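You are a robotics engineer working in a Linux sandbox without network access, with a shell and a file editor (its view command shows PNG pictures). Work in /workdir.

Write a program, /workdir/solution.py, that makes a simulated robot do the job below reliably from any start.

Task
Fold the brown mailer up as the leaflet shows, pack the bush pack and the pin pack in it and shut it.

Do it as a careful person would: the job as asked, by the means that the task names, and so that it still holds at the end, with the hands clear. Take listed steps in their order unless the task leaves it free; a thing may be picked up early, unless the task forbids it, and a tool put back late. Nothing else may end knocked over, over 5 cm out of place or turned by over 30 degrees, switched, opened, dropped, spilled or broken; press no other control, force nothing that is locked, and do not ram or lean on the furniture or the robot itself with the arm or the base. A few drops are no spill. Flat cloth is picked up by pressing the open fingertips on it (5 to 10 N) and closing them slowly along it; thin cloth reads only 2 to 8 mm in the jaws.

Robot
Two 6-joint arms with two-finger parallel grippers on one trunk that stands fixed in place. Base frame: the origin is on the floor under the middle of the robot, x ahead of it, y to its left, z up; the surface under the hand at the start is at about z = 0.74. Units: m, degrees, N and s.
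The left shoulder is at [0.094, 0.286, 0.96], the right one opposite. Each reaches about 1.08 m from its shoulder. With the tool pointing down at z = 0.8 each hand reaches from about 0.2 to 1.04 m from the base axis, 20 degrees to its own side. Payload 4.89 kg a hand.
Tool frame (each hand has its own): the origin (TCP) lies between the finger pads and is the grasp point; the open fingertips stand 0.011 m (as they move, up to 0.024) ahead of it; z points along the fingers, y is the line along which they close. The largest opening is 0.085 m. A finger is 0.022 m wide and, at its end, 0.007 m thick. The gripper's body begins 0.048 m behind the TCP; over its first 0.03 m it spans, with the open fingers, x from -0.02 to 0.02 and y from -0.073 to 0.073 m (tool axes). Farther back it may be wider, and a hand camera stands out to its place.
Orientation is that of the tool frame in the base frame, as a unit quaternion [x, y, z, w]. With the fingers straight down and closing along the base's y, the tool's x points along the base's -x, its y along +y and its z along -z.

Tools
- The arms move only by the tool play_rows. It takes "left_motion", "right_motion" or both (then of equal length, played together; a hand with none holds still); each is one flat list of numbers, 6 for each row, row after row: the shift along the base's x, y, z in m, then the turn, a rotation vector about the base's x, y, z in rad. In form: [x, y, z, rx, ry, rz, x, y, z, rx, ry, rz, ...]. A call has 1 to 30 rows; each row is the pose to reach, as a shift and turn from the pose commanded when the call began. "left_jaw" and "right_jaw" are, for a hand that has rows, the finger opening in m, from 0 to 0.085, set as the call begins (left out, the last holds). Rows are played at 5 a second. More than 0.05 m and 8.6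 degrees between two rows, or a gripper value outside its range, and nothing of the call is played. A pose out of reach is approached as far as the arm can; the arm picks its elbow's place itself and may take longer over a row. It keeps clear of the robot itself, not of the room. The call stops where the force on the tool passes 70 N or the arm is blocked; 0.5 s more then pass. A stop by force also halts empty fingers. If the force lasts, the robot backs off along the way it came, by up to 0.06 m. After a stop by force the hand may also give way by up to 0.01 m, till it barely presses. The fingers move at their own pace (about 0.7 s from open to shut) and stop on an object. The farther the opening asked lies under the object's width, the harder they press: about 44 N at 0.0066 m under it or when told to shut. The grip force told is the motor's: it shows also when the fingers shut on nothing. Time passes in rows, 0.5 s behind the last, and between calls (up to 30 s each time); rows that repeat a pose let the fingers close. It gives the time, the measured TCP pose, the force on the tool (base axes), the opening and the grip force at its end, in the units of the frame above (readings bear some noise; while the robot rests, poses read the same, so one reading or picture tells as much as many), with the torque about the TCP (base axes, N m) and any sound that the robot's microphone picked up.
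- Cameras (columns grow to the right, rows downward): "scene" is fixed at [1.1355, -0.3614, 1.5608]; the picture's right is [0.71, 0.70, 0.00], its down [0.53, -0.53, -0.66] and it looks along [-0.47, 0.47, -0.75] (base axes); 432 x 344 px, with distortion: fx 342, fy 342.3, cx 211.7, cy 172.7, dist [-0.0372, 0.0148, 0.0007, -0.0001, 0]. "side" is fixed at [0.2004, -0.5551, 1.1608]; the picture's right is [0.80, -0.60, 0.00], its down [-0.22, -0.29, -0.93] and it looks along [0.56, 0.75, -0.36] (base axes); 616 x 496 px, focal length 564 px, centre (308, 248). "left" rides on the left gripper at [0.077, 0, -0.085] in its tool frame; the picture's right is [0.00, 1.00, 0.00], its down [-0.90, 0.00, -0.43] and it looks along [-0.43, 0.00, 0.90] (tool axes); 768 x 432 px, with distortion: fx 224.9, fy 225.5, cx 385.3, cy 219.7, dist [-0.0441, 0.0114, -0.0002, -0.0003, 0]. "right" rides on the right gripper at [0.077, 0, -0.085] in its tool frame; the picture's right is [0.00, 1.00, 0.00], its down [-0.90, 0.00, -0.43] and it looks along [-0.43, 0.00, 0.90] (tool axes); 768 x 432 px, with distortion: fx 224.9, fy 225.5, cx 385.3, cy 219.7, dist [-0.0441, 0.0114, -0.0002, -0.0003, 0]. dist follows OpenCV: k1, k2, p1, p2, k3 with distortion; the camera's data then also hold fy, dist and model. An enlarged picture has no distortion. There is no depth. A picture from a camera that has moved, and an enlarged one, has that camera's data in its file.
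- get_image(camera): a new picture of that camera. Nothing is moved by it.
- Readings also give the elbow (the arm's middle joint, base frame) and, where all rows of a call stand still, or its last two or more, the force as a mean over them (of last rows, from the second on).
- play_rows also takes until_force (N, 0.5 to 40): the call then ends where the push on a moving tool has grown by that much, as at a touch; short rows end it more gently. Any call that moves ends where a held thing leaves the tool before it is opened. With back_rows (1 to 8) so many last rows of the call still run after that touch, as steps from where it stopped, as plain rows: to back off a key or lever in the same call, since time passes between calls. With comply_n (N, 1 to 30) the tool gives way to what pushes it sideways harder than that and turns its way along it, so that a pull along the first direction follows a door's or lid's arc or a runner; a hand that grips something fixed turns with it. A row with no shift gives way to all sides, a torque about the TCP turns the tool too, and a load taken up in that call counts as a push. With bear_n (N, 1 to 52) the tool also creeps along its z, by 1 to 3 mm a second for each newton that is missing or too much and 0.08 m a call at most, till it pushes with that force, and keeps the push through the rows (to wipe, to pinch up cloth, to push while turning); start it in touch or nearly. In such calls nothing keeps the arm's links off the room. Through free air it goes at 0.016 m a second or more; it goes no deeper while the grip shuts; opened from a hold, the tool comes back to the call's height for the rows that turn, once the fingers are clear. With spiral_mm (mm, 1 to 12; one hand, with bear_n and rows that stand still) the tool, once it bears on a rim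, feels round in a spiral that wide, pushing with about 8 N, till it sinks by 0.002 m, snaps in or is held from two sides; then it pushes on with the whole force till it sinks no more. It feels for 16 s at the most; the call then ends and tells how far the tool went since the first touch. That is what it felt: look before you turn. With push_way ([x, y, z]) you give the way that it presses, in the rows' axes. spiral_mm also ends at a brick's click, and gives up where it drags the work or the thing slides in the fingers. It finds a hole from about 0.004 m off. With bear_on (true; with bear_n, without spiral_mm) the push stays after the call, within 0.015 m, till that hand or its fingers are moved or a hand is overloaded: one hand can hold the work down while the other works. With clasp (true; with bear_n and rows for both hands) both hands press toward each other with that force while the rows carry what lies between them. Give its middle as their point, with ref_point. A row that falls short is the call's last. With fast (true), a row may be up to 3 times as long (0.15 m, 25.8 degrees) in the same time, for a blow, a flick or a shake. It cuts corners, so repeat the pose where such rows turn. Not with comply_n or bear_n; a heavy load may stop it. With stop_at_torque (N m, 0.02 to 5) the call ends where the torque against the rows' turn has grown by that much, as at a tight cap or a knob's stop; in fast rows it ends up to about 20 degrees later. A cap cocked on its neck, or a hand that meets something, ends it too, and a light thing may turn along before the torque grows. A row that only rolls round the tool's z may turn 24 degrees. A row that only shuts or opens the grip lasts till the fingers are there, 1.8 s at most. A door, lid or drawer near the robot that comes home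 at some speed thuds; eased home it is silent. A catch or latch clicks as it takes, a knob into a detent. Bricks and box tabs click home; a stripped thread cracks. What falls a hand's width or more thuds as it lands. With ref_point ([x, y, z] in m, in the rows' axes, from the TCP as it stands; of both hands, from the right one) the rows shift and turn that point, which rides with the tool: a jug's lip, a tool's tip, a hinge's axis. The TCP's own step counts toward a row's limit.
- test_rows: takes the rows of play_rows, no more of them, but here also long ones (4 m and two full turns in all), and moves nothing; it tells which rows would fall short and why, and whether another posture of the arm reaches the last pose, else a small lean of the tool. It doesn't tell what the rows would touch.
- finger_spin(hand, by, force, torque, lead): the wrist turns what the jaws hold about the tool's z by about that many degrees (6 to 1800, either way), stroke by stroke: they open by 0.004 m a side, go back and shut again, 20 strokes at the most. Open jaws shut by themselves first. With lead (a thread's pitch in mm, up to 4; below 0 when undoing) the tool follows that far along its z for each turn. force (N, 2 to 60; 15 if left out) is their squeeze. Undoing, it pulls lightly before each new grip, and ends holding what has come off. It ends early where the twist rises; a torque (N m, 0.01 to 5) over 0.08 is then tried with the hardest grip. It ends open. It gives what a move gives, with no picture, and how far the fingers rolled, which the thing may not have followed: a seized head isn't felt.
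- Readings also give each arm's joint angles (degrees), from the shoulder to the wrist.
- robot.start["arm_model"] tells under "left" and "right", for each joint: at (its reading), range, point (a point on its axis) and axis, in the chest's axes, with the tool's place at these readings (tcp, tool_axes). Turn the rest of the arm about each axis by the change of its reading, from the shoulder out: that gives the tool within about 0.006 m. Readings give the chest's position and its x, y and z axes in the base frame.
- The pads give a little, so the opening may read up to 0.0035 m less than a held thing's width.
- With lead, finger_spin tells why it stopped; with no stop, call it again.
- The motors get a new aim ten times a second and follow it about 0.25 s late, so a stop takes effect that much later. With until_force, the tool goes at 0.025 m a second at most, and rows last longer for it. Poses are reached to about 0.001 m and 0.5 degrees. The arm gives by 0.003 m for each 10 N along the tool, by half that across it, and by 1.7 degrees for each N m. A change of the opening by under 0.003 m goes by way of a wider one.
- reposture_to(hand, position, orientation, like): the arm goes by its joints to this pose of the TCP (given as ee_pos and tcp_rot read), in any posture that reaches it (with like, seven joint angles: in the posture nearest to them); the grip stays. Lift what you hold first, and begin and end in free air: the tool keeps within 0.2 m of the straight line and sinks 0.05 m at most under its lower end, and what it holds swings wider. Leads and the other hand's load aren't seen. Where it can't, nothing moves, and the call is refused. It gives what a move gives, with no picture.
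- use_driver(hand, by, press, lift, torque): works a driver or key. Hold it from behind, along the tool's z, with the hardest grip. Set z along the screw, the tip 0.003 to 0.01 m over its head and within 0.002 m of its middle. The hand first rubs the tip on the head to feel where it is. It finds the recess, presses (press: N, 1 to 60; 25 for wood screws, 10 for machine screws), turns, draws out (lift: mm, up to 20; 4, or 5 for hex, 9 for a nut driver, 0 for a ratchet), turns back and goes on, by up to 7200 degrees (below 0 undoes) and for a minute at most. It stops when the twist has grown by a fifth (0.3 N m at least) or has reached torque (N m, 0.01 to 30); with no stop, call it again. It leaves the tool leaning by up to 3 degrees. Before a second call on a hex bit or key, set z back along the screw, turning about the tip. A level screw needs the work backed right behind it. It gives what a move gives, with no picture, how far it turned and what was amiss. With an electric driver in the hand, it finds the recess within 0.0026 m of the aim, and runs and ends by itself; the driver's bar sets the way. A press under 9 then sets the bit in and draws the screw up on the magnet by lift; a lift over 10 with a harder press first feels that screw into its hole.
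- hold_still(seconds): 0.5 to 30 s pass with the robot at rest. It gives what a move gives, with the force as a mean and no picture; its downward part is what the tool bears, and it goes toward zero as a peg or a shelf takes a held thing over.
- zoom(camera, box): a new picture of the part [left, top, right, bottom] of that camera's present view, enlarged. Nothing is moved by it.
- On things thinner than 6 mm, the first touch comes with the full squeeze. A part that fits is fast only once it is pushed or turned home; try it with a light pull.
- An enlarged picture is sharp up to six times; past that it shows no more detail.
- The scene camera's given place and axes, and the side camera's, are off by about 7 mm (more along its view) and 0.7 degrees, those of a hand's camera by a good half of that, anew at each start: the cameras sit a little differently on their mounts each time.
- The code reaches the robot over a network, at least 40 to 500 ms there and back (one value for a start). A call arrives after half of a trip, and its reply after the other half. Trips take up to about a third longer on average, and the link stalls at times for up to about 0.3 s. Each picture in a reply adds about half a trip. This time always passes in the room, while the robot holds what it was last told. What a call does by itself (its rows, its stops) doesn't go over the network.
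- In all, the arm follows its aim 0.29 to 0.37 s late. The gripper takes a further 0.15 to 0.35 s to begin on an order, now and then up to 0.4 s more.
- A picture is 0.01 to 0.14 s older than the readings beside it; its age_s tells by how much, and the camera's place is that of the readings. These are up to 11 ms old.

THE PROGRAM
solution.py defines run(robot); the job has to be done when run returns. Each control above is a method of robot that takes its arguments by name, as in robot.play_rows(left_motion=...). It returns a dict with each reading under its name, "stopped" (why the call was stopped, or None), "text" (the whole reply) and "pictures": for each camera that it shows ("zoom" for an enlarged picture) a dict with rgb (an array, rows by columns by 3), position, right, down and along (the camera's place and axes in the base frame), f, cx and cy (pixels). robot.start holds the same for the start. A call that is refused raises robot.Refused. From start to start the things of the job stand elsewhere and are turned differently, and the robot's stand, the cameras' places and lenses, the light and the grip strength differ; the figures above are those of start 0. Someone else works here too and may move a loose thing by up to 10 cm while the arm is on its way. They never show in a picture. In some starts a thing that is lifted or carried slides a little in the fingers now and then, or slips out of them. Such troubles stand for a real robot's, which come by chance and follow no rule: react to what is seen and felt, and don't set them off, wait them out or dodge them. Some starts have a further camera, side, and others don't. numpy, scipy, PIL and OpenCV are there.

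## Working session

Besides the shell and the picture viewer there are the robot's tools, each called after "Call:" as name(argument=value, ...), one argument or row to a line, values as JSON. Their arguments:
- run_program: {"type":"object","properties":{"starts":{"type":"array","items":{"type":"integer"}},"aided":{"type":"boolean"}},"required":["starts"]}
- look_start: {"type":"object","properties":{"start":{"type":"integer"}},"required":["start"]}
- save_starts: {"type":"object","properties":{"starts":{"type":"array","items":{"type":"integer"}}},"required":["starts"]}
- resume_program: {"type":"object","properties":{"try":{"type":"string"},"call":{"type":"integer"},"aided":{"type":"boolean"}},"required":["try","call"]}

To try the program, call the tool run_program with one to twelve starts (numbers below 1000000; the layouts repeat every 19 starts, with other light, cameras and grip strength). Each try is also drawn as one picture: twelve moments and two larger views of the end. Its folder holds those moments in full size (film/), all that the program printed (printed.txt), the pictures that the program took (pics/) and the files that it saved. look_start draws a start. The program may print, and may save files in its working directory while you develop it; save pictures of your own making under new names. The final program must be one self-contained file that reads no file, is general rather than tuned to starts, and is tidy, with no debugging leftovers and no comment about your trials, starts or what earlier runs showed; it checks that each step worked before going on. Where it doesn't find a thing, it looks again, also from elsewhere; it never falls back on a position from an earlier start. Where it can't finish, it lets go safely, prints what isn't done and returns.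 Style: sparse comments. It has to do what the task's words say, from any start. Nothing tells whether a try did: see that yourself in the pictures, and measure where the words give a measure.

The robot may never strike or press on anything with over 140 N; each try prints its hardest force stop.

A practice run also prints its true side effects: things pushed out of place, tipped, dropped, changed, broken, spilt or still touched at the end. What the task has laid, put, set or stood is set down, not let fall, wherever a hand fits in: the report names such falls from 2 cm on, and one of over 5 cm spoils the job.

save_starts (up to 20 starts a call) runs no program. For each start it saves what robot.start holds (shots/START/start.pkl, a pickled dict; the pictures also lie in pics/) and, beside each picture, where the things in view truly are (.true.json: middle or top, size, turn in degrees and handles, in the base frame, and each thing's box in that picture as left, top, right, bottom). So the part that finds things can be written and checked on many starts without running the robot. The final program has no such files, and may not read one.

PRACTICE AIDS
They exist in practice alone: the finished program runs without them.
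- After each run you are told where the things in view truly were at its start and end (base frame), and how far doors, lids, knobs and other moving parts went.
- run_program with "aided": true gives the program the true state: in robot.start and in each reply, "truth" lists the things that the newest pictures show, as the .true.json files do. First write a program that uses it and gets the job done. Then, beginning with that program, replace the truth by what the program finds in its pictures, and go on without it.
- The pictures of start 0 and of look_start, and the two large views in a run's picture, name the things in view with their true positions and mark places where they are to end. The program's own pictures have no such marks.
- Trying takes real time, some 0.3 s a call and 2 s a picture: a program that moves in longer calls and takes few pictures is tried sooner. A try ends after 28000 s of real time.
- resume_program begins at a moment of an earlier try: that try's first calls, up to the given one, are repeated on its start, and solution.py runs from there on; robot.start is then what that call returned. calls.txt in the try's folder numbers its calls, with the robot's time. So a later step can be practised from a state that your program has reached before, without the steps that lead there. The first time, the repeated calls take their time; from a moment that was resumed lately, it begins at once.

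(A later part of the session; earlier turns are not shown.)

```bash
cd /workdir; cat src/c_job.py
```

```text
# ---------------------------------------------------------------- the job

MIDDLE = (0, 48)
PRESS_SPOTS = [(0, 235), (0, 165), (30, 235), (30, -80), (-30, -80)] + [
    (k * x, y) for k in (1, -1) for x, y in ((181, 0), (117, 0), (106, 76), (106, -76), (98, 163))]
WIDTH = {'pin pack': 44, 'bush pack': 54}


def along(angle):
    """The direction of the lid, or of its flap, at that angle forward of upright."""
    c, s = cs(angle)
    return np.array([0, -s, c])


def on_lid(angle, r=99.4):
    return np.array([0, 51.5, 59.6]) + r * along(angle)


class Moves(Arms):
    """Single hand movements on the mailer at self.M. The left hand works at its -X side, the right at +X."""

    def press(self, hand, T, gap, sink=7, high=60):
        self.move(hand, [lift(T, high), lift(T, 8)], gap)
        self.move(hand, lift(T, -sink), step=4, hold=1)

    def slide(self, goal, spots):
        M = self.M
        base = blend(M, goal, 0.5)[:3, :3].T
        grips = {h: tool(np.eye(4), [*p, 3], base @ [-0.1, 0.3 * SIDE[h], 1], base @ -X, touch=Z)
                 for h, p in spots.items()}

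        def path(*stations):
            return {h: [lift(T @ grip, z) for T, z in stations] for h, grip in grips.items()}
        self.go({**HOME, **path((M, 120), (M, 8))}, dict.fromkeys(grips, 0))
        self.go(path((M, -4.5)), step=4, hold=1)
        self.go(path(*[(blend(M, goal, t), -4.5) for t in np.linspace(0.1, 1, 10)]), step=12, turn_step=5, hold=1)
        self.go(path((goal, 50)), step=20)
        self.M = goal

    def carry(self, hand, goal):
        """Takes the blank by its upright lid flap and slides it to the goal."""
        grip = tool(np.eye(4), [0, 55, 185], Z, -X, 3)
        M, T = self.M, self.M @ grip
        self.move(hand, lift(T, 55), 85)
        self.move(hand, T, step=20)
        self.jaw(hand, 0, 5)
        self.move(hand, [lift(blend(M, goal, t) @ grip, 1) for t in np.linspace(0.1, 1, 10)],
                  step=20, turn_step=6, hold=1)
        self.jaw(hand, 60, 3)
        self.move(hand, lift(self.aim[hand], 45))
        self.M = goal

    def overbend(self, arc, start, top, away):
        """The left hand folds a wall well past upright, so that it springs back to upright."""
        self.move('left', [arc(a) for a in span(start, 143, 5)], step=10, hold=1)
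        self.move('left', [arc((143 + top) / 2), lift(arc(top), -12)], step=3)
        self.wait(8)
        self.move('left', arc(143), step=4)
        self.move('left', [arc(a) for a in np.r_[span(143, 100), span(96, 80, 2), 70, 65]])
        holder = self.aim['right']
        self.go({'left': [arc(65, 40), lift(arc(65, 70), 60), lift(arc(65, 70), 170)],
                 'right': [lift(holder, 30), shift(self.M, holder, away), lift(shift(self.M, holder, away), 110)]})

    def back_wall(self):
        M = self.M

        def at(a, r, x, tilt, slant, back):
            c, s = cs(a)
            u, out = np.array([0, c, s]), np.array([0, s, -c])
            up = unit(-X * cs(tilt)[0] + out * cs(tilt)[1] + slant * u)
            return tool(M, np.array([x, 51.5, 1.5]) + r * u + 1.5 * out + back * up, up, out, touch=out)

        def wing(a, back=0):
            return at(a, 112, np.interp(a, [0, 50], [-98, -76]), np.interp(a, [0, 90], [-24, 32]), 0.8, back)

        def wall(a, back=0):
            return at(a, 49, np.interp(a, [70, 125], [-60, -22]), np.interp(a, [36, 143], [10, 60]),
                      np.interp(a, [36, 143], [0.9, 0.4]), back)
        holder, under = tool(M, [20, -20, 3], Z, -Y, 75), lift(wing(0), -24)
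        outside = shift(M, under, [-40, 35, 0])
        self.move('left', [lift(outside, 90), outside, under], 0)
        self.press('right', holder, 75)
        self.move('left', [wing(a) for a in span(0, 88, 5)], step=15, hold=1)
        self.move('left', [wing(a) for a in span(88, 30)] + [wing(30, 30), wall(30, 40), wall(30)])
        self.move('right', [lift(holder, 20), lift(holder, 50)], step=20)
        self.press('right', tool(M, [15, -98, 3], [0, -0.8, 1], -Y, 75, touch=Z), 75, high=50)
        self.overbend(wall, 30, 153, [0, -40, 100])

    def front_wall(self):
        M = self.M

        def wall(a, back=0):
            c, s = cs(a)
            u, out = np.array([0, -c, s]), np.array([0, -s, -c])
            c, s = cs(np.interp(a, [0, 70, 146], [35, 42, 75]))
            up = unit([np.interp(a, [0, 90], [0, -0.45]), -c, s])
            tip = np.array([np.interp(a, [70, 130], [62, 45]), -51.5, 1.5]) + 49 * u + 1.5 * out + back * up
            return tool(M, tip, up, [0, -s, -c], touch=out)
        self.press('right', tool(M, [146, 12, 3], [0, -0.27, 1], -Y, 85, touch=Z), 85, sink=10, high=130)
        under = lift(wall(0), -18)
        outside = shift(M, under, [0, -30, 0])
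        self.move('left', [lift(outside, 90), outside, under], 0)
        self.overbend(wall, 0, 150, [30, -20, 130])

    def pinch_front(self, hand):
        sx = -SIDE[hand]
        T = tool(self.M, [sx * 48, -51.5, 36], [sx * 0.35, 0, 1], sx * X, 3)
        self.move(hand, [lift(T, 110), lift(T, 45)], 40)
        self.move(hand, T, step=15)
        self.jaw(hand, 0)

    def leave_front(self, hand):
        T = self.aim[hand]
        self.jaw(hand, 40, 3)
        self.move(hand, [lift(T, 60), lift(T, 130), HOME[hand]])

    def drag(self, hand, goal):
        self.move(hand, goal @ np.linalg.inv(self.M) @ self.aim[hand], step=15, hold=1)
        self.M = goal

    def ear(self, hand, sy, top=156):
        M, sx = self.M, -SIDE[hand]

        def arc(a):
            c, s = cs(a)
            u, out = np.array([sx * c, -sy * s, 0]), np.array([sx * s, sy * c, 0])
            up = [sx, -0.25 * np.clip((a - 30) / 60, 0, 1) * (sy > 0), 0.75]
            return tool(M, np.array([sx * 85, sy * 51.5, 20]) + 36 * u + 1.5 * out, up, -Y, touch=out)

        def clear(T):
            return shift(M, T, [sx * 50, 0, 20])
        self.move(hand, [lift(clear(arc(-60)), 70), clear(arc(-60)), arc(-60)], 0)
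        self.move(hand, [arc(a) for a in span(-60, top)], hold=1)
        self.wait(5)
        self.move(hand, [arc(a) for a in np.r_[span(top, 100, 10), span(96, 76, 4)]]
                  + [clear(arc(76)), lift(clear(arc(76)), 70)])

    def nudge_back_wall(self, hand):
        sx = -SIDE[hand]

        def at(x, y):
            return tool(self.M, [sx * x, y, 118], [sx, 0, 0.7], -Y, touch=Y)
        self.move(hand, [at(170, 20), at(170, 100), at(110, 100)], 0)
        self.move(hand, at(110, 36), step=8, hold=1)
        self.move(hand, at(110, 62), step=3)
        self.move(hand, [at(110, 75), at(170, 75)])

    def raise_side(self, hand):
        M, sx = self.M, -SIDE[hand]
        ahead = np.interp(M[0, 3], [0.57, 0.67], [38, 55])

        def at(outer, inner):
            k = outer + inner
            u = [np.array([sx * cs(a)[0], 0, cs(a)[1]]) for a in (outer, outer + inner / 2, k)]
            out = np.array([sx * cs(k)[1], 0, -cs(k)[0]])
            tip = np.array([sx * 88, np.interp(k, [40, 120], [-36, -10]), 1.5])
            tip += 58 * u[0] + 7 * u[1] + 40 * u[2] + 1.5 * out
            az, el = cs(np.interp(k, [0, 90, 180], [ahead, 35, 15])), cs(np.interp(k, [0, 90, 180], [22, 30, 55]))
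            up = [sx * az[0] * el[0], -az[1] * el[0], el[1]]
            return tool(M, tip, up, -Y - Z * np.interp(k, [0, 90], [1, 0]), touch=out)
        under = lift(at(0, 0), -22)
        outside = shift(M, under, [0, -35, 0])
        self.move(hand, [lift(outside, 70), outside, under], 0)
        self.move(hand, [at(a, 0) for a in span(0, 88, 4)], hold=1)
        self.move(hand, [at(90, a) for a in span(0, 100, 6)], hold=1)
        self.move(hand, [at(90, 60), at(90, 20), at(70, 20), at(50, 20), at(35, 20)])

    def roll_side(self, hand):
        """Forks the creased side, rolls its inner wall down into the box and squeezes the tab into the slot."""
        M, sx = self.M, -SIDE[hand]

        def fork(a, elevation):
            c, s = cs(a)
            up = np.array([sx * cs(elevation)[0], -0.12, cs(elevation)[1]])
            outer_finger = np.sign(frame(-up, -Y)[:, 1] @ (sx * X - Z))
            tip = [sx * (88 + 48 * c + 1.5 * s), -8, 1.5 + 48 * s - 1.5 * c]
            return tool(M, tip, up, -Y, 38, y=19 * outer_finger)

        def upright(x, z, gap):
            return tool(M, [sx * x, -8, z], [0, -0.12, 1], -Y, gap)
        self.move(hand, [shift(M, fork(35, 28), [sx * 40, 0, 15]), fork(35, 28)], 38)
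        self.move(hand, [fork(a, 28 + (a - 35) * 0.3) for a in span(35, 90, 5)], hold=1)
        self.move(hand, [fork(90, e) for e in span(45, 88, 5)], hold=1)
        self.move(hand, upright(71, 11, 38), step=5, hold=1)
        self.move(hand, [upright(79, 11, 24)] * 3, 24)
        self.move(hand, [upright(85, z, 10) for z in (11, 12, 13, 14, 15, 15)], 7)
        self.move(hand, upright(85, 5, 10), step=2, hold=1)
        thickness = self.gap(hand)
        self.move(hand, [upright(85, 9, 24)] * 3, 24)
        self.move(hand, upright(85, 80, 24), step=20)
        self.move(hand, [upright(84, 80, 0)] * 3 + [upright(84, 66, 0)], 0)
        self.move(hand, upright(84, 53.5, 0), step=3, hold=2)
        self.move(hand, upright(84, 130, 0))
        return thickness

    def wing(self, hand):
        M, sx = self.M, -SIDE[hand]
        up = np.array([sx, 0, 0.75])
        front_finger = np.sign(frame(-up, Z)[:, 1] @ -Y)

        def arc(a):
            c, s = cs(a)
            out, r = np.array([sx * s, c, 0]), np.interp(a, [50, 90], [40, 33])
            tip = np.array([sx * (77 + r * c), 52.5 - r * s, 112]) + 1.5 * out
            return tool(M, tip, up, Z, 40, touch=out, y=20 * front_finger)

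        def jaws(x, y, gap):
            return tool(M, [sx * x, y, 106], up, Z, gap)
        start = shift(M, arc(-20), [sx * 50, 0, 20])
        self.move(hand, [lift(start, 90), start, arc(-20)], 40)
        self.move(hand, [arc(a) for a in span(-20, 90)] + [jaws(55, 42, 40)], step=12, hold=1)
        self.move(hand, [jaws(55, 48, 12)] * 4, 12)
        self.wait(3)
        self.move(hand, [jaws(55, 42, 40)] * 4, 40)
        self.move(hand, jaws(95, 42, 40), step=8)
        self.move(hand, [jaws(150, 42, 40), lift(jaws(170, 42, 40), 100)])

    def pinch_side(self, hand):
        def at(out, gap):
            return tool(self.M, np.array([-SIDE[hand] * 85, -22, 38]) + out * along(24), along(24), -Y, gap)
        self.move(hand, [at(110, 32), at(40, 32)], 32)
        self.move(hand, at(0, 32), step=15)
        self.move(hand, [at(0, 10)] * 4, 0)

    def leave_side(self, hand):
        T = self.aim[hand]
        self.jaw(hand, 32, 3)
        self.move(hand, [T @ pose([0, 0, -0.05]), T @ pose([0, 0, -0.1])])

    def tuck_flap(self, hand):
        sx = -SIDE[hand]

        def fork(lid, flap, gap=3, out=0):
            u = along(lid + flap)
            return tool(self.M, on_lid(lid) + sx * 15 * X + (18 + out) * u, u, sx * X, gap)
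        self.move(hand, [lift(fork(-8, 24, 50), 70), fork(-8, 24, 50)], 50)
        self.move(hand, [fork(-8, 24)] * 4, 0)
        self.move(hand, [fork(-8 - 44 * t, 24 + 76 * t) for t in np.linspace(0, 1, 20)], hold=10)
        self.move(hand, [fork(-52 + 24 * t, 100 - 48 * t) for t in np.linspace(0, 1, 12)], hold=1)
        self.move(hand, [fork(-28, 53, 30)] * 3, 30)
        self.move(hand, fork(-28, 53, 30, 60))

    def lid_forward(self, hand):
        sx = -SIDE[hand]

        def at(a, x=55):
            out = along(a - 90)
            return tool(self.M, on_lid(a, 85) + sx * x * X + 1.5 * out, [sx, 0, 0.7], -Y, touch=out)
        self.move(hand, [lift(at(-50, 130), 100), at(-50, 130), at(-50)], 0)
        self.move(hand, [at(a) for a in span(-50, 25, 6)], hold=1)
        self.move(hand, [at(a) for a in span(25, -15, 4)] + [at(-15, 130), lift(at(-15, 130), 120)])

    def backstop(self, hand):
        sx = -SIDE[hand]

        def at(x, y, z):
            return tool(self.M, [sx * x, y, z], [sx, 0.4, 0.8], -Y, touch=Y)
        self.move(hand, [shift(self.M, self.aim[hand], [sx * 90, 0, 0]), at(150, 75, 70), at(25, 75, 28)], 0)
        self.move(hand, at(25, 53, 28), step=6)

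    def shut(self, hand, rest):
        """Keeps the flap bent between the open jaws while they bring the lid down, then presses the lid home."""
        M, sx, other = self.M, -SIDE[hand], OTHER[hand]
        lean = max(rest, 0)

        def push(flap):
            tip = on_lid(rest) + 38 * along(rest + flap) + 1.5 * along(rest + flap - 90) - 25 * along(lean + 90)
            return tool(M, tip - sx * 10 * X, along(lean), sx * X, 50)

        def straddle(lid, flap, tilt):
            corner = on_lid(lid) + 1.5 * (along(lid - 90) + along(lid + flap - 90)) / (1 + cs(flap)[0])
            legs = np.column_stack([along(lid), along(lid + flap)])[1:]
            r = np.linalg.solve(legs, 34 * along(tilt + 90)[1:])[0]
            return tool(M, corner - r * along(lid) + 17 * along(tilt + 90) - sx * 10 * X, along(tilt), sx * X, 34)

        def above(y, z, gap):
            return tool(M, [-sx * 10, y, z], Z, sx * X, gap)
        self.move(hand, [lift(push(25), 60), push(25)], 50)
        self.move(hand, [push(a) for a in span(25, 110, 6)], hold=1)
        self.move(hand, [straddle(rest, 120, lean)] * 4, 34)
        self.leave_side(other)
        self.backstop(other)
        self.move(hand, [straddle(a, 120, np.interp(a, [rest, 62], [lean, 35])) for a in span(rest, 62, 3)], hold=1)
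        self.move(hand, [straddle(62 + 10 * t, 120 - 20 * t, 35 - 35 * t) for t in np.linspace(0, 1, 11)], hold=1)
        self.move(hand, [above(-45, 82, 60)] * 3, 60)
        self.move(hand, above(-45, 60, 60), step=4, hold=1)
        self.move(hand, above(-45, 85, 60), step=10)
        self.move(hand, [above(-35, 85, 0)] * 4, 0)
        self.move(hand, above(-35, 56, 0), step=4, hold=10)
        self.move(hand, above(-35, 70, 0), step=3)
        T = self.aim[other]
        self.go({hand: [above(-35, 120, 0), above(-35, 200, 0)],
                 other: [shift(M, T, [-sx * 130, 12, 40]), shift(M, T, [-sx * 150, -60, 150])]})

    def put_in(self, hand, width, floor):
        """Carries the held pack low to the box, over its front corner, and sets it down inside."""
        M, sx = self.M, -SIDE[hand]
        camera = X * np.sign(self.aim[hand][:3, 0] @ M[:3, 0] or 1)

        def at(x, y, z):
            return tool(M, [sx * x, y, z], Z, camera, width)
        self.move(hand, at(175, -35, 22), step=30, turn_step=6)
        self.move(hand, [at(165, -35, 80), at(0, -35, 80), at(0, -8, 74), at(0, 0, floor + 27)], step=25, hold=1)
        self.move(hand, at(0, 0, floor + 5), step=2, until_force=4)
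        self.jaw(hand, width + 8, 3)
        self.move(hand, [at(0, -4, 65), at(0, -35, 90), at(60, -70, 200)], step=25)
```

```bash
cd /workdir; cat src/d_aided.py src/log.py src/e_aided.py; cat dev/mk.sh dev/mka.sh dev/vis.py dev/lg.py
```

```text
class Job(Moves):
    def look(self, hands=HANDS, target=None):
        target = self.M[:3, 3] + [0.02, 0, 0.03] if target is None else target
        self.photos({h: viewpoint(target, [-0.10, 0.16 * SIDE[h], 0.30]) for h in hands})
        self.M = self.true('brown mailer', self.M)

    def photos(self, poses):
        self.go(poses, dict.fromkeys(poses, 85), hold=2)
        for h in poses:
            self.aim[h] = blend(self.aim[h], self.at(h), 0.25)
            self.picture(h)

    def can_slide(self, goal, spots):
        for t in np.linspace(0, 1, 5):
            at = {h: point(blend(self.M, goal, t), p) for h, p in spots.items()}
            if any(p[0] < self.edge + 0.025 or reach(h, p) > 0.9 for h, p in at.items()):
                return False
            if len(at) == 2 and at['left'][1] - at['right'][1] < 0.18:
                return False
        return point(goal, MIDDLE)[0] > self.edge + 0.03

    def steer(self, goal, hub):
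        def about_hub(R):
            return pose(hub - point(pose([0, 0, 0], R), MIDDLE), R)
        pairs = [{'left': p, 'right': q} for p in PRESS_SPOTS for q in PRESS_SPOTS if np.hypot(*np.subtract(p, q)) > 230]
        pairs.sort(key=lambda d: -np.hypot(*np.subtract(*d.values())))
        singles = [{h: p} for p in [(0, 0), (0, 80), (0, -80), (117, 0), (-117, 0), (0, 160)] for h in HANDS]
        for _ in range(12):
            R = self.M[:3, :3]
            distance, angle = apart(self.M, goal)
            if distance < 0.006 and angle < 3:
                return
            way = np.sign(turn(self.M, goal)[2])
            moves = [(goal, pairs)] + [(about_hub(rot(Z, way * a) @ R), pairs) for a in np.arange(min(angle, 70), 10, -5)]
            if np.linalg.norm(point(self.M, MIDDLE) - hub) > 0.06 and angle > 15:
                moves = []
            moves.append((about_hub(R), singles))
            self.slide(*next((T, p) for T, choices in moves for p in choices if self.can_slide(T, p)))
            self.look(target=point(self.M, MIDDLE))

    def pick(self, hand, name):
        P = self.true(name)
        self.photos({hand: viewpoint(P[:3, 3], [-0.06, 0.02 * SIDE[hand], 0.22])})
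        for _ in range(4):
            P = self.true(name)
            grip = tool(P, [0, 0, 7], Z, -X * np.sign(P[0, 0] or 1), WIDTH[name])
            self.photos({hand: lift(grip, 45)})
            if apart(P, self.true(name))[0] < 0.003:
                break
        self.move(hand, lift(grip, 25), WIDTH[name] + 26)
        self.move(hand, grip, step=10, until_force=12)
        self.jaw(hand, 0)

    def side(self, h):
        self.raise_side(h)
        for _ in range(3):
            self.heard = ''; self.roll_side(h); self.look([h])
            if 'click' in self.heard: return
        raise Trouble('side')

    def take(self, h, name):
        for _ in range(4):
            self.pick(h, name)
            if self.gap(h) > 30:
                self.move(h, lift(self.aim[h], 12), step=10, hold=1)
                if self.gap(h) > 30: return
            self.jaw(h, 85); self.move(h, lift(self.aim[h], 60))
        raise Trouble('take')

    def work(self):
        self.M = self.true('brown mailer')
        edge = self.edge = self.true_edge()
        self.photos({h: viewpoint([0.75, 0.2 * SIDE[h], TABLE], [-0.15, 0.1 * SIDE[h], 0.36]) for h in HANDS})
        for h in HANDS:
            k, middle = SIDE[h], point(self.M, MIDDLE)
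            middle[1] = np.clip(middle[1], -0.1, 0.1)
            self.move(OTHER[h], HOME[OTHER[h]])
            for offset, roll in (([-0.05, 0.05 * k, 0.27], 70 * k), ([-0.10, 0.16 * k, 0.30], 0), ([-0.16, -0.03 * k, 0.24], -70 * k)):
                self.photos({h: viewpoint(middle, offset, roll)})
            self.move(h, HOME[h])
        flat = on_table(edge + 0.048, np.interp(edge, [0.55, 0.6, 0.65, 0.7], [-0.24, -0.18, -0.1, -0.06]), 0)
        hub = np.array([edge + 0.105, -0.03, TABLE]); aside = np.interp(edge, [0.55, 0.6], [0.08, 0])
        self.M = self.true('brown mailer', self.M)
        start = point(self.M, MIDDLE)
        zones = [(hub, 0.3), (np.array([edge + 0.02, aside, TABLE]), 0.33), (np.array([edge + 0.02, -aside, TABLE]), 0.33), (flat[:3, 3], 0.24), (point(flat, (190, 0)), 0.14), (np.array([edge + 0.11, 0.08, TABLE]), 0.25)]
        zones += [(hub + t * (start - hub), 0.29) for t in (0.25, 0.5, 0.75, 1)]
        def free(p): return all(np.hypot(*(p - c)[:2]) > r for c, r in zones)
        for name in WIDTH:
            P = self.true(name); h = 'left' if P[1, 3] > start[1] else 'right'
            if free(P[:3, 3]): continue
            spots = [np.array([x, SIDE[h] * y, TABLE]) for x in np.arange(edge + 0.1, edge + 0.31, 0.02) for y in np.arange(0.3, 0.53, 0.02)]
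            spots = [p for p in spots if free(p) and reach(h, p) < 0.86 and p[1] > -0.43] or [max(spots, key=lambda p: min(np.hypot(*(p - c)[:2]) - r for c, r in zones))]
            p = min(spots, key=lambda p: np.linalg.norm(p - P[:3, 3]))
            self.take(h, name)
            T = lift(self.aim[h], -12); G = pose([p[0], p[1], T[2, 3]], T[:3, :3])
            self.move(h, [lift(T, 12), lift(G, 12), lift(G, 0.5)], step=25, hold=1)
            self.jaw(h, WIDTH[name] + 26, 3)
            self.move(h, [lift(G, 60), HOME[h]])
        self.look(target=start)
        self.steer(flat, hub)
        self.back_wall(); self.look()
        self.move('left', HOME['left'])
        self.carry('right', on_table(min(edge + 0.075, 0.745), 0, -90)); self.look()
        self.front_wall(); self.look()
        self.move('right', HOME['right'])
        self.pinch_front('left'); self.drag('left', on_table(edge + 0.019, 0, -90)); self.look(['right'])
        self.ear('right', 1); self.ear('right', -1); self.look(['right'])
        self.pinch_front('right'); self.leave_front('left'); self.drag('right', on_table(edge + 0.019, -aside, -90)); self.look(['left'])
        self.ear('left', 1); self.ear('left', -1); self.nudge_back_wall('left'); self.look(['left'])
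        self.side('left')
        self.pinch_front('left'); self.leave_front('right'); self.drag('left', on_table(edge + 0.019, aside, -90)); self.look(['right'])
        self.side('right')
        self.drag('left', on_table(min(edge + 0.11, 0.775), 0.08, -90)); self.look(['right'])
        self.wing('right'); self.look(['right'])
        self.pinch_side('right'); self.leave_front('left'); self.look(['left'])
        self.wing('left'); self.look(['left'])
        self.tuck_flap('left'); self.move('left', HOME['left']); self.leave_side('right'); self.look()
        for name, h, floor in (('pin pack', 'right', 3), ('bush pack', 'left', 19)):
            self.move(OTHER[h], HOME[OTHER[h]])
            self.take(h, name); self.put_in(h, WIDTH[name], floor); self.look()
        self.move('left', HOME['left'])
        self.pinch_side('right'); self.lid_forward('left'); self.look(['left'])
        self.shut('left', self.known['lid']['now'])
        self.look(); self.go(HOME)


import sys, json
EDGES = {0:.55,1:.55,2:.6,3:.6,4:.65,5:.55,6:.55,7:.65,8:.65,9:.55,10:.55,11:.6,12:.6,13:.6,14:.65,15:.6,16:.55,17:.6,18:.7}
STARTS = {0:(0.783,0.286),1:(0.737,0.139),2:(0.786,0.031),3:(0.713,0.04),4:(0.786,-0.015),5:(0.735,0.006),6:(0.71,0.037),7:(0.767,0.016),8:(0.758,0.027),9:(0.802,0.097),10:(0.757,-0.049),11:(0.783,-0.166),12:(0.788,-0.073),13:(0.788,0.138),14:(0.777,-0.059),15:(0.757,0.074),16:(0.804,0.004),17:(0.775,-0.006),18:(0.848,0.08)}
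class Tap:
    def __init__(s, robot):
        s.r = robot; s.start = robot.start; s.Refused = robot.Refused; s.n = 0; s.known = {}; s.job = None; s.st = None
        s.f = open('log.txt', 'w'); s.g = open('looks.jsonl', 'w'); s.note(robot.start)
    def note(s, r):
        s.now = {t['name'].replace('brown mailer ', ''): t for t in r.get('truth', [])}; s.known.update(s.now)
    def where(s):
        f = sys._getframe(2); names = []
        while f:
            if f.f_code.co_name not in ('play', 'go', 'move', 'jaw', 'wait', 'call', 'run', 'work', 'where', '<lambda>', '<dictcomp>', '<listcomp>') and f.f_code.co_filename == sys._getframe().f_code.co_filename: names.append(f.f_code.co_name)
            f = f.f_back
        return '/'.join(names[::-1][-2:])
    def __getattr__(s, name):
        def call(**kw):
            r = getattr(s.r, name)(**kw); s.n += 1; s.note(r); j = s.job; w = s.where()
            M = getattr(j, 'M', None); M = np.eye(4) if M is None else M
            if name in ('get_image', 'zoom'):
                s.g.write(json.dumps(dict(call=s.n, camera=kw['camera'], M=M.tolist(), known={k: {q: v[q] for q in ('centre', 'yaw', 'tilt', 'now') if q in v} for k, v in s.known.items()}, fresh=list(s.now), tool=j.at(kw['camera']).tolist(), angles=getattr(j, 'angles', None), where=w)) + '\n'); s.g.flush()
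            f = lambda v, d=0: ','.join('%.*f' % (d, x) for x in v)
            ang = ' '.join('%s=%.0f' % (''.join(x[0] for x in k.split()), v['now']) for k, v in sorted(s.now.items()) if 'now' in v and abs(v['now']) > 0.5)
            out = '%d %.0fs %s: %s' % (s.n, r.get('time_s', -1), w if name == 'play_rows' else w + '*' + name[:4], ang)
            for k in ('brown mailer', 'pin pack', 'bush pack'):
                m = s.now.get(k); st = m and (m['centre'], m['yaw'], m.get('tilt'))
                if m and st != s.__dict__.get(k): out += ' %s%s %s t%s' % (k[:3], *st); s.__dict__[k] = st
            Mi = np.linalg.inv(M)
            for h in HANDS:
                if h + '_motion' in kw or name == 'hold_still':
                    out += ' |%s p%s F%s g%.1f' % (h[0], f(1000 * (Mi @ np.r_[r[h + '_ee_pos'], 1])[:3], 1), f(Mi[:3, :3] @ r[h + '_wrist_force'], 1), 1000 * r[h + '_finger_gap'])
                    if h + '_motion' in kw: out += ' e' + f(1000 * Mi[:3, :3] @ (r[h + '_ee_pos'] - j.aim[h][:3, 3] - kw[h + '_motion'][-6:-3]), 1)
            extra = [l for l in r['text'].split('\n') if not l.startswith(('left_', 'right_', 'chest', 'time_s', 'left joints', 'right joints'))] if name in ('play_rows', 'hold_still') else []
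            s.f.write(out + ' ' + ' '.join('!! ' + x for x in extra if x) + '\n'); s.f.flush()
            return r
        return call
class Dev(Job):
    def true(self, name, old=None):
        t = self.known.get(name)
        if t is None: return old
        return on_table(t['centre'][0], t['centre'][1], t['yaw'])
    def true_edge(self):
        return EDGES[min(STARTS, key=lambda k: np.hypot(*(STARTS[k] - self.M[:2, 3])))]
    def picture(self, h): return self.robot.get_image(camera=h)['pictures'][h]
def run(robot):
    tap = Tap(robot); j = tap.job = Dev(tap); j.known = tap.known
    try: j.work()
    except Trouble as e: print('trouble', e)
#!/bin/bash
cd /workdir; cat "$@" > solution.py; python3 -c "import ast;ast.parse(open('solution.py').read())"
cd /workdir; dev/mk.sh src/a_arms.py src/c_job.py src/d_aided.py src/log.py src/e_aided.py
import numpy as np, json, cv2, glob, sys
from PIL import Image
def load(f):
    c = json.load(open(f[:-4] + '.json')); c = {k: (np.array(v) if isinstance(v, list) else v) for k, v in c.items()}
    c['rgb'] = np.array(Image.open(f).convert('RGB')); return c
def project(c, P):
    d = P - c['position']; z = d @ c['along']; x = d @ c['right'] / z; y = d @ c['down'] / z
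    if 'dist' in c:
        k1, k2, p1, p2, k3 = c['dist']; r = x * x + y * y; g = 1 + k1 * r + k2 * r * r + k3 * r ** 3
        x, y = x * g + 2 * p1 * x * y + p2 * (r + 2 * x * x), y * g + p1 * (r + 2 * y * y) + 2 * p2 * x * y
    return np.stack([c['cx'] + c['f'] * x, c['cy'] + c.get('fy', c['f']) * y], -1), z
def ortho(c, M, xr, yr, res, z=0.003):
    X, Y = np.meshgrid(np.arange(xr[0], xr[1], res), np.arange(yr[1], yr[0], -res))
    P = np.stack([X, Y, np.full_like(X, z)], -1) @ M[:3, :3].T + M[:3, 3]
    uv, d = project(c, P); uv = uv.astype(np.float32) - 0.5
    H, W = c['rgb'].shape[:2]
    ok = (d > 0) & (uv[..., 0] > 0) & (uv[..., 0] < W - 1) & (uv[..., 1] > 0) & (uv[..., 1] < H - 1)
    return cv2.remap(c['rgb'], uv[..., 0], uv[..., 1], cv2.INTER_LINEAR), ok
def sheet(fs, out, cols=3, size=None, label=True):
    ims = [Image.open(f).convert('RGB') for f in fs]
    w, h = size or (max(i.width for i in ims), max(i.height for i in ims))
    W = Image.new('RGB', (w * cols, h * ((len(ims) + cols - 1) // cols)))
    for i, (im, f) in enumerate(zip(ims, fs)):
        im.thumbnail((w, h)); a = np.array(im)
        if label: cv2.putText(a, f.split('/')[-1][:-4], (4, 14), cv2.FONT_HERSHEY_SIMPLEX, 0.5, (255, 255, 0), 1)
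        W.paste(Image.fromarray(a), (w * (i % cols), h * (i // cols)))
    W.save(out)
if __name__ == '__main__':
    cols = int(sys.argv[1]); w = int(sys.argv[2]); fs = sys.argv[3:]
    im = Image.open(fs[0]); sheet(fs, '/workdir/pics/s.png', cols, (w, int(w * im.height / im.width)))
import sys,re
f=sys.argv[1]; a=int(sys.argv[2]) if len(sys.argv)>2 else 0; b=int(sys.argv[3]) if len(sys.argv)>3 else 9999; mode=sys.argv[4] if len(sys.argv)>4 else ''
last={}
for l in open('/workdir/runs/%s/log.txt'%f):
    n=int(l.split()[0])
    if not a<=n<=b: continue
    head,_,rest=l.rstrip().partition(': ')
    rest,_,notes=rest.partition(' !! ')
    notes=notes.replace('the commanded pose is now the measured one','').replace('out of reach, approached as far as the arm can','OOR')
    notes=re.sub(r'stopped in row \d+ \(\w+ hand\): the held thing left the tool;','LEFT',notes); notes=re.sub(r'.*changed by as much.*','touch',notes)
    parts=rest.split(' |'); st=parts[0]; ang=dict(re.findall(r'(\w+)=(-?\d+)',st)); box=re.sub(r'\w+=-?\d+ ?','',st).strip()
    ch=' '.join('%s=%s'%(k,v) for k,v in ang.items() if abs(int(v)-last.get(k,0))>=2)
    last.update({k:int(v) for k,v in ang.items() if abs(int(v)-last.get(k,0))>=2})
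    hands=[]
    for p in parts[1:]:
        m=re.match(r'(\w) p(\S+) F(\S+) g(\S+)(?: e(\S+))?',p); F=[float(x) for x in m.group(3).split(',')]; e=[float(x) for x in (m.group(5) or '0').split(',')]
        big=max(map(abs,F))>2.2 or max(map(abs,e))>3
        if big or mode=='v' or (0.5<float(m.group(4))<20): hands.append('%s p%s F%s g%s'%(m.group(1),','.join('%.0f'%float(x) for x in m.group(2).split(',')),','.join('%.0f'%x for x in F),m.group(4))+(' e'+','.join('%.0f'%x for x in e) if max(map(abs,e))>3 else ''))
    box=box.replace(', ',',').replace('.0 t',' t').replace(' t0','').replace('0.','.')
    if mode=='b': hands=[]; 
    if ch or box or hands or notes or mode=='v': print(n,head.split(' ',2)[2].split('/')[-1],ch,box,*hands,notes[:150])
```

```bash
cd /workdir; for s in 5 0 11 14 9 2; do echo == $s; grep -n "heard\|left the tool\|stopped" runs/031_start$s/log.txt | sed -E 's/^[0-9]+:([0-9]+) ([0-9]+s) ([a-z_\/]+):.*!! (.*)$/\1 \3 \4/' | cut -c1-110; grep -c roll_side runs/031_start$s/log.txt; tail -1 runs/031_start$s/log.txt | cut -c1-30; done; nproc; free -g
```

```text
== 5
74 back_wall stopped in row 3 (right hand): the held thing left the tool; the commanded pose is now the measur
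83 back_wall/overbend stopped in row 3 (right hand): the held thing left the tool; the commanded pose is now t
160 side/roll_side heard: click
190 side/roll_side heard: click
245 put_in stopped in row 10 (right hand): the force on the tool changed by as much as was asked; the commande
262 put_in stopped in row 11 (left hand): the force on the tool changed by as much as was asked; the commanded
24
296 665s : bw=91 fw=89 lbe=90 
== 0
93 back_wall stopped in row 3 (right hand): the held thing left the tool; the commanded pose is now the measur
102 back_wall/overbend stopped in row 3 (right hand): the held thing left the tool; the commanded pose is now 
183 side/roll_side heard: click
205 side/roll_side heard: click
281 put_in stopped in row 11 (left hand): the force on the tool changed by as much as was asked; the commanded
304 shut stopped in row 8 (left hand): the held thing left the tool; the commanded pose is now the measured on
24
316 787s : bw=91 fw=83 lbe=90 
== 11
60 back_wall stopped in row 3 (right hand): the held thing left the tool; the commanded pose is now the measur
69 back_wall/overbend stopped in row 3 (right hand): the held thing left the tool; the commanded pose is now t
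150 side/roll_side heard: click
176 side/roll_side heard: click
231 put_in stopped in row 11 (right hand): the force on the tool changed by as much as was asked; the commande
248 put_in stopped in row 11 (left hand): the force on the tool changed by as much as was asked; the commanded
24
282 692s : fw=89 lbe=90 lfe=89
== 14
67 back_wall stopped in row 3 (right hand): the held thing left the tool; the commanded pose is now the measur
76 back_wall/overbend stopped in row 3 (right hand): the held thing left the tool; the commanded pose is now t
153 side/roll_side heard: click
179 side/roll_side heard: click
240 put_in stopped in row 11 (right hand): the force on the tool changed by as much as was asked; the commande
280 shut stopped in row 12 (left hand): the held thing left the tool; the commanded pose is now the measured o
24
292 691s : fw=84 lbe=90 lfe=90
== 9
54 back_wall stopped in row 3 (right hand): the held thing left the tool; the commanded pose is now the measur
63 back_wall/overbend stopped in row 3 (right hand): the held thing left the tool; the commanded pose is now t
140 side/roll_side heard: click
170 side/roll_side heard: click
225 put_in stopped in row 11 (right hand): the force on the tool changed by as much as was asked; the commande
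242 put_in stopped in row 11 (left hand): the force on the tool changed by as much as was asked; the commanded
265 shut stopped in row 11 (left hand): the held thing left the tool; the commanded pose is now the measured o
24
277 685s : bw=91 fw=89 lbe=90 
== 2
78 back_wall stopped in row 3 (right hand): the held thing left the tool; the commanded pose is now the measur
87 back_wall/overbend stopped in row 3 (right hand): the held thing left the tool; the commanded pose is now t
164 side/roll_side heard: click
190 side/roll_side heard: click
249 put_in stopped in row 11 (right hand): the force on the tool changed by as much as was asked; the commande
266 put_in stopped in row 11 (left hand): the force on the tool changed by as much as was asked; the commanded
289 shut stopped in row 12 (left hand): the held thing left the tool; the commanded pose is now the measured o
24
301 747s : fw=84 lbe=90 lfe=89
2
               total        used        free      shared  buff/cache   available
Mem:               3           0           3           0           0           3
Swap:              0           0           0
```

```bash
cd /workdir; python3 dev/lg.py 031_start0 0 400 b | cut -c1-170
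```

```text
1 photos  bro[.783,.286,.741] -179 pin[.756,-.219,.748] 145 bus[.693,.479,.748] 139 
27 take  pin[.756,-.22,.76] 145 
28   pin[.81,-.38,.749] 145 
29   pin[.81,-.38,.748] 145 
38 take  bus[.693,.478,.76] 139 
39   bus[.69,.519,.748] 139 
47 slide  bro[.7,.09,.742] -166 
49 slide  bro[.699,.089,.742] -166 
54 slide  bro[.699,.089,.741] -166 
55 slide  bro[.666,.035,.741] -163 
56 slide  bro[.666,.035,.742] -163 
62 slide  bro[.611,-.014,.742] -101 
63 slide  bro[.611,-.015,.742] -101 
69 slide  bro[.619,-.061,.742] -43 
75 slide  bro[.619,-.061,.741] -43 
76 slide  bro[.596,-.214,.742] -7 
82 slide  bro[.596,-.214,.741] -7 
83 slide  bro[.597,-.237,.741] -1 
84 slide  bro[.597,-.237,.742] -1 
90 press  bro[.597,-.237,.741] -1 
91 back_wall bw=85 llw=3 l=8 bro[.6,-.238,.741] -2 
92 back_wall bw=38 llw=1 l=1  
93 back_wall  bro[.599,-.238,.741] -2 LEFT 
97 overbend bw=139 lbe=-4 low=-2 rbe=-4 bro[.599,-.24,.742] -2 
98 overbend bw=147 lbe=-22 l=-7 rbe=-22 tf=-2 bro[.599,-.24,.741] -2 
99 overbend*hold bw=155 lbe=-53 l=-16 rbe=-53 tf=-5  
100 overbend bw=142 lbe=-27 l=-2 rbe=-27 tf=-1  
101 overbend bw=92  
102 overbend  bro[.599,-.24,.742] -2 LEFT 
110 carry bw=90 tf=2 bro[.599,-.239,.742] -2 
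111 carry  bro[.628,-.001,.742] -90 t1 
112 carry  bro[.628,-.001,.741] -90 
120 overbend fw=133 bro[.63,.0,.741] -90 
121 overbend fw=137 lfe=-2 rfe=-3  
122 overbend fw=146 lfe=-16 rfe=-16  
123 overbend*hold fw=153 lfe=-45 rfe=-45  
124 overbend fw=140 lfe=-22 rfe=-22  
125 overbend fw=90  
133 pinch_front  bro[.629,.0,.742] -90 
134 drag  bro[.569,-.001,.742] -90 
138 ear bw=85 rbe=151 bro[.57,.0,.742] -90 
140 ear rbe=89 bro[.569,-.001,.742] -90 
141 ear  bro[.57,-.001,.742] -90 
142 ear rfe=158 bro[.569,-.001,.742] -90 
144 ear rfe=93 bro[.57,-.001,.742] -90 
145 photos  bro[.57,.0,.742] -90 
146 picture*get_  bro[.57,-.001,.742] -90 
149 pinch_front  bro[.57,.0,.742] -90 
150 leave_front  bro[.57,-.001,.742] -90 
152 drag  bro[.57,-.08,.743] -90 t1 
155 ear  bro[.57,-.079,.743] -90 t1 
156 ear lbe=152 bro[.57,-.08,.743] -90 t1 
158 ear lbe=89 bro[.569,-.08,.743] -90 t1 
159 ear  bro[.57,-.08,.743] -90 t1 
160 ear lfe=155 bro[.569,-.08,.743] -90 t1 
161 ear*hold  bro[.569,-.079,.743] -90 t1 
162 ear lfe=91 bro[.569,-.08,.743] -90 t1 
163 nudge_back_wall  bro[.57,-.08,.742] -90 t1 
164 nudge_back_wall bw=93 fw=93 llw=8 l=3 bro[.568,-.08,.746] -90 t3 
165 nudge_back_wall fw=88 llw=1 bro[.57,-.08,.743] -90 t1 
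167 photos bw=91  
170 raise_side liw=4 low=84 lwt=5  
171 raise_side liw=11 low=90 lwt=83 l=-1  
172 raise_side liw=2 low=49 lwt=42  
173 roll_side low=69 lwt=44  
174 roll_side liw=4 low=90 lwt=59  
175 roll_side bw=89 liw=9 lwt=99 bro[.57,-.08,.742] -90 t1 
176 roll_side liw=50  
177 roll_side lfe=89 liw=68 lwt=94 bro[.57,-.079,.743] -90 t1 
178 roll_side liw=110 lwt=70 bro[.57,-.079,.744] -90 t1 
179 roll_side fw=90 bro[.57,-.08,.742] -90 t1 
180 roll_side fw=88 liw=102 lwt=77 bro[.57,-.08,.743] -90 t1 
183 roll_side fw=90 liw=86 lwt=93 bro[.57,-.08,.742] -90 t1 heard: click
184 roll_side  bro[.57,-.08,.743] -90 t1 
185 photos  bro[.57,-.079,.743] -90 t1 
186 picture*get_  bro[.57,-.08,.743] -90 t1 
190 leave_front  bro[.571,-.079,.744] -90 t1 
191 leave_front  bro[.571,-.079,.743] -90 t1 
192 drag  bro[.569,.081,.742] -90 t1 
196 raise_side riw=4 row=83 rwt=5 bro[.57,.081,.742] -90 t1 
197 raise_side riw=12 row=90 rwt=83 bro[.569,.081,.742] -90 t1 
198 raise_side riw=2 row=49 rwt=41 bro[.57,.081,.742] -90 t1 
199 roll_side row=69 rwt=44 bro[.57,.082,.742] -90 
200 roll_side row=90 rwt=57 bro[.57,.081,.742] -90 t1 
201 roll_side riw=10 rwt=99  
202 roll_side riw=50  
203 roll_side rfe=89 riw=68 rwt=94 bro[.569,.08,.742] -90 t1 
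204 roll_side riw=110 rwt=70 bro[.569,.081,.744] -90 t1 
205 roll_side riw=100 rwt=80 bro[.57,.082,.742] -90 heard: click
206 roll_side  bro[.57,.081,.743] -90 
207 roll_side  bro[.569,.081,.742] -90 
209 roll_side riw=84 rwt=95 bro[.57,.081,.742] -90 
213 drag  bro[.659,.081,.743] -90 
214 photos  bro[.66,.081,.744] -90 
215 picture*get_  bro[.66,.08,.744] -90 
217 wing rlw=134 bro[.66,.081,.744] -90 
218 wing l=1 rlw=162 bro[.66,.08,.743] -90 t1 
220 wing l=-1 rlw=132 bro[.66,.081,.743] -90 t1 
221 wing rlw=94 bro[.66,.08,.743] -90 t1 
222 wing bw=91  
227 pinch_side riw=86  
232 wing  bro[.66,.081,.743] -90 t1 
233 wing llw=132 bro[.66,.08,.744] -90 t1 
234 wing llw=162 l=1 bro[.66,.08,.743] -90 t1 
236 wing llw=132  
237 wing llw=94  
238 wing l=-1  
242 tuck_flap bw=88 tf=20 bro[.661,.08,.743] -90 t1 
243 tuck_flap bw=84 l=-40 tf=96 bro[.659,.081,.743] -90 t1 
244 tuck_flap l=-18 tf=49  
245 tuck_flap  bro[.66,.08,.743] -90 t1 
247   bro[.66,.081,.743] -90 t1 
248 leave_side rwt=93 bro[.66,.081,.741] -90 
261 take  pin[.81,-.38,.761] 145 
262 put_in  pin[.624,-.095,.764] 90 
263 put_in  pin[.66,.08,.771] 90 
264 put_in  bro[.658,.081,.741] -90 pin[.66,.082,.751] 90 
265 put_in bw=82 fw=82 liw=94 lwt=85 riw=94 rwt=85 bro[.66,.081,.741] -90 pin[.662,.082,.751] 90 
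266 put_in  pin[.662,.081,.751] 90 
277 pick  bus[.69,.518,.748] 139 
278 take  bus[.691,.518,.76] 139 
279 put_in  bus[.628,.255,.763] 90 
280 put_in  bus[.661,.08,.786] 90 
281 put_in  bus[.661,.08,.767] 90 touch
282 put_in  bus[.662,.08,.767] 90 
290 pinch_side  bro[.66,.08,.741] -90 bus[.662,.079,.767] 91 
291 lid_forward  bro[.66,.08,.742] -90 bus[.662,.08,.767] 91 
292 lid_forward bw=91 l=21 riw=96 tf=44 bro[.659,.081,.742] -89 pin[.661,.081,.751] 91 bus[.66,.08,.767] 91 
293 lid_forward l=3 bro[.66,.08,.742] -90 pin[.662,.081,.751] 90 bus[.661,.079,.767] 91 
295 picture*get_  bro[.66,.08,.741] -90 
296 shut  bro[.66,.08,.742] -90 
297 shut l=5 tf=105 bro[.66,.08,.741] -90 bus[.662,.079,.767] 91 
298 shut tf=117  
302 backstop l=3 bus[.661,.079,.767] 90 
303 shut l=58 pin[.661,.081,.751] 90 
304 shut l=62 tf=104 pin[.662,.081,.751] 90 LEFT 
305 shut l=68 tf=99 bro[.661,.08,.741] -90 pin[.663,.081,.751] 90 bus[.662,.079,.767] 90 
306 shut  bro[.655,.081,.741] -90 pin[.657,.081,.751] 90 bus[.656,.08,.767] 90 
307 shut l=87 tf=91  
308 shut l=75 tf=97  
310 shut l=91 tf=88  
```

```bash
cd /workdir; python3 - <<'E'
import json,glob
L=[json.loads(l) for l in open('runs/031_start14/looks.jsonl')]
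fs=sorted(f for f in glob.glob('runs/031_start14/pics/*.png') if '/000_' not in f)
print(len(L),len(fs))
for f,l in zip(fs,L): print(f[-13:],l['call'],l['camera'],l['where'],end=' ; ')
print(L[20]['known'])
print(open(fs[0][:-4]+'.json').read()[:700])
E
python3 dev/vis.py 3 640 $(ls runs/031_start14/pics/*.png | grep -v 000_ | sed -n '1,9p')
```

```text
51 51
/002_left.png 2 left photos/picture ; 003_right.png 3 right photos/picture ; /007_left.png 6 left photos/picture ; /009_left.png 8 left photos/picture ; /012_left.png 10 left photos/picture ; 017_right.png 14 right photos/picture ; 019_right.png 16 right photos/picture ; 022_right.png 18 right photos/picture ; /026_left.png 21 left photos/picture ; /028_left.png 23 left photos/picture ; /040_left.png 32 left photos/picture ; 041_right.png 33 right photos/picture ; /049_left.png 39 left photos/picture ; 050_right.png 40 right photos/picture ; /058_left.png 46 left photos/picture ; 059_right.png 47 right photos/picture ; /067_left.png 53 left photos/picture ; 068_right.png 54 right photos/picture ; /076_left.png 60 left photos/picture ; 077_right.png 61 right photos/picture ; /101_left.png 79 left photos/picture ; 102_right.png 80 right photos/picture ; /113_left.png 89 left photos/picture ; 114_right.png 90 right photos/picture ; /129_left.png 102 left photos/picture ; 130_right.png 103 right photos/picture ; 138_right.png 110 right photos/picture ; 151_right.png 120 right photos/picture ; /160_left.png 128 left photos/picture ; /177_left.png 142 left photos/picture ; /197_left.png 160 left photos/picture ; 206_right.png 168 right photos/picture ; 225_right.png 186 right photos/picture ; 229_right.png 189 right photos/picture ; 238_right.png 198 right photos/picture ; /246_left.png 205 left photos/picture ; /256_left.png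 214 left photos/picture ; /268_left.png 225 left photos/picture ; 269_right.png 226 right photos/picture ; 272_right.png 229 right photos/picture ; 274_right.png 231 right photos/picture ; 276_right.png 233 right photos/picture ; /288_left.png 244 left photos/picture ; 289_right.png 245 right photos/picture ; /292_left.png 248 left photos/picture ; /294_left.png 250 left photos/picture ; /306_left.png 261 left photos/picture ; 307_right.png 262 right photos/picture ; /317_left.png 271 left photos/picture ; /337_left.png 290 left photos/picture ; 338_right.png 291 right photos/picture ; {'brown mailer': {'centre': [0.701, -0.103, 0.742], 'yaw': -1.0, 'tilt': 0}, 'bush pack': {'centre': [0.911, 0.302, 0.748], 'yaw': -159.0, 'tilt': 0}, 'inside': {'yaw': -1.0}, 'pin pack': {'centre': [0.873, -0.523, 0.748], 'yaw': -107.0, 'tilt': 0}, 'left inner wall': {'centre': [0.52, -0.102, 0.739], 'now': 0.0}, 'left wall top': {'centre': [0.551, -0.102, 0.74], 'now': 0.1}, 'left outer wall': {'centre': [0.583, -0.102, 0.741], 'now': -1.6}, 'left front ear': {'centre': [0.593, -0.181, 0.742], 'now': 0.1}, 'left back ear': {'centre': [0.597, -0.042, 0.769], 'now': -27.0}, 'left lid wing': {'centre': [0.603, -0.055, 0.85], 'now': 1.4}, 'front wall': {'centre': [0.7, -0.184, 0.742], 'now': -0.0}, 'back wall': {'centre': [0.701, -0.053, 0.771], 'now': 91.8}, 'right front ear': {'centre': [0.808, -0.183, 0.742], 'now': 0.0}, 'lid': {'centre': [0.701, -0.055, 0.849], 'now': -0.4}, 'right inner wall': {'centre': [0.88, -0.101, 0.742], 'now': 0.2}, 'right wall top': {'centre': [0.851, -0.103, 0.742], 'now': -0.2}, 'right outer wall': {'centre': [0.818, -0.105, 0.742], 'now': 0.0}, 'right back ear': {'centre': [0.806, -0.044, 0.769], 'now': -27.0}, 'tuck flap': {'centre': [0.701, -0.056, 0.925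], 'now': -1.4}, 'right lid wing': {'centre': [0.8, -0.056, 0.85], 'now': 0.1}, 'leaflet': {'centre': [1.192, 0.02, 0.873], 'yaw': -84.0, 'tilt': 0}}
{"position": [0.5996, 0.297, 1.0976], "right": [-0.0001, 0.9643, -0.2646], "down": [0.7723, 0.1681, 0.6125], "along": [0.6351, -0.2044, -0.7449], "f": 224.9, "cx": 385.3, "cy": 219.7, "fy": 225.5, "dist": [-0.0441, 0.0114, -0.0002, -0.0003, 0], "model": "radial", "age_s": 0.042}
```

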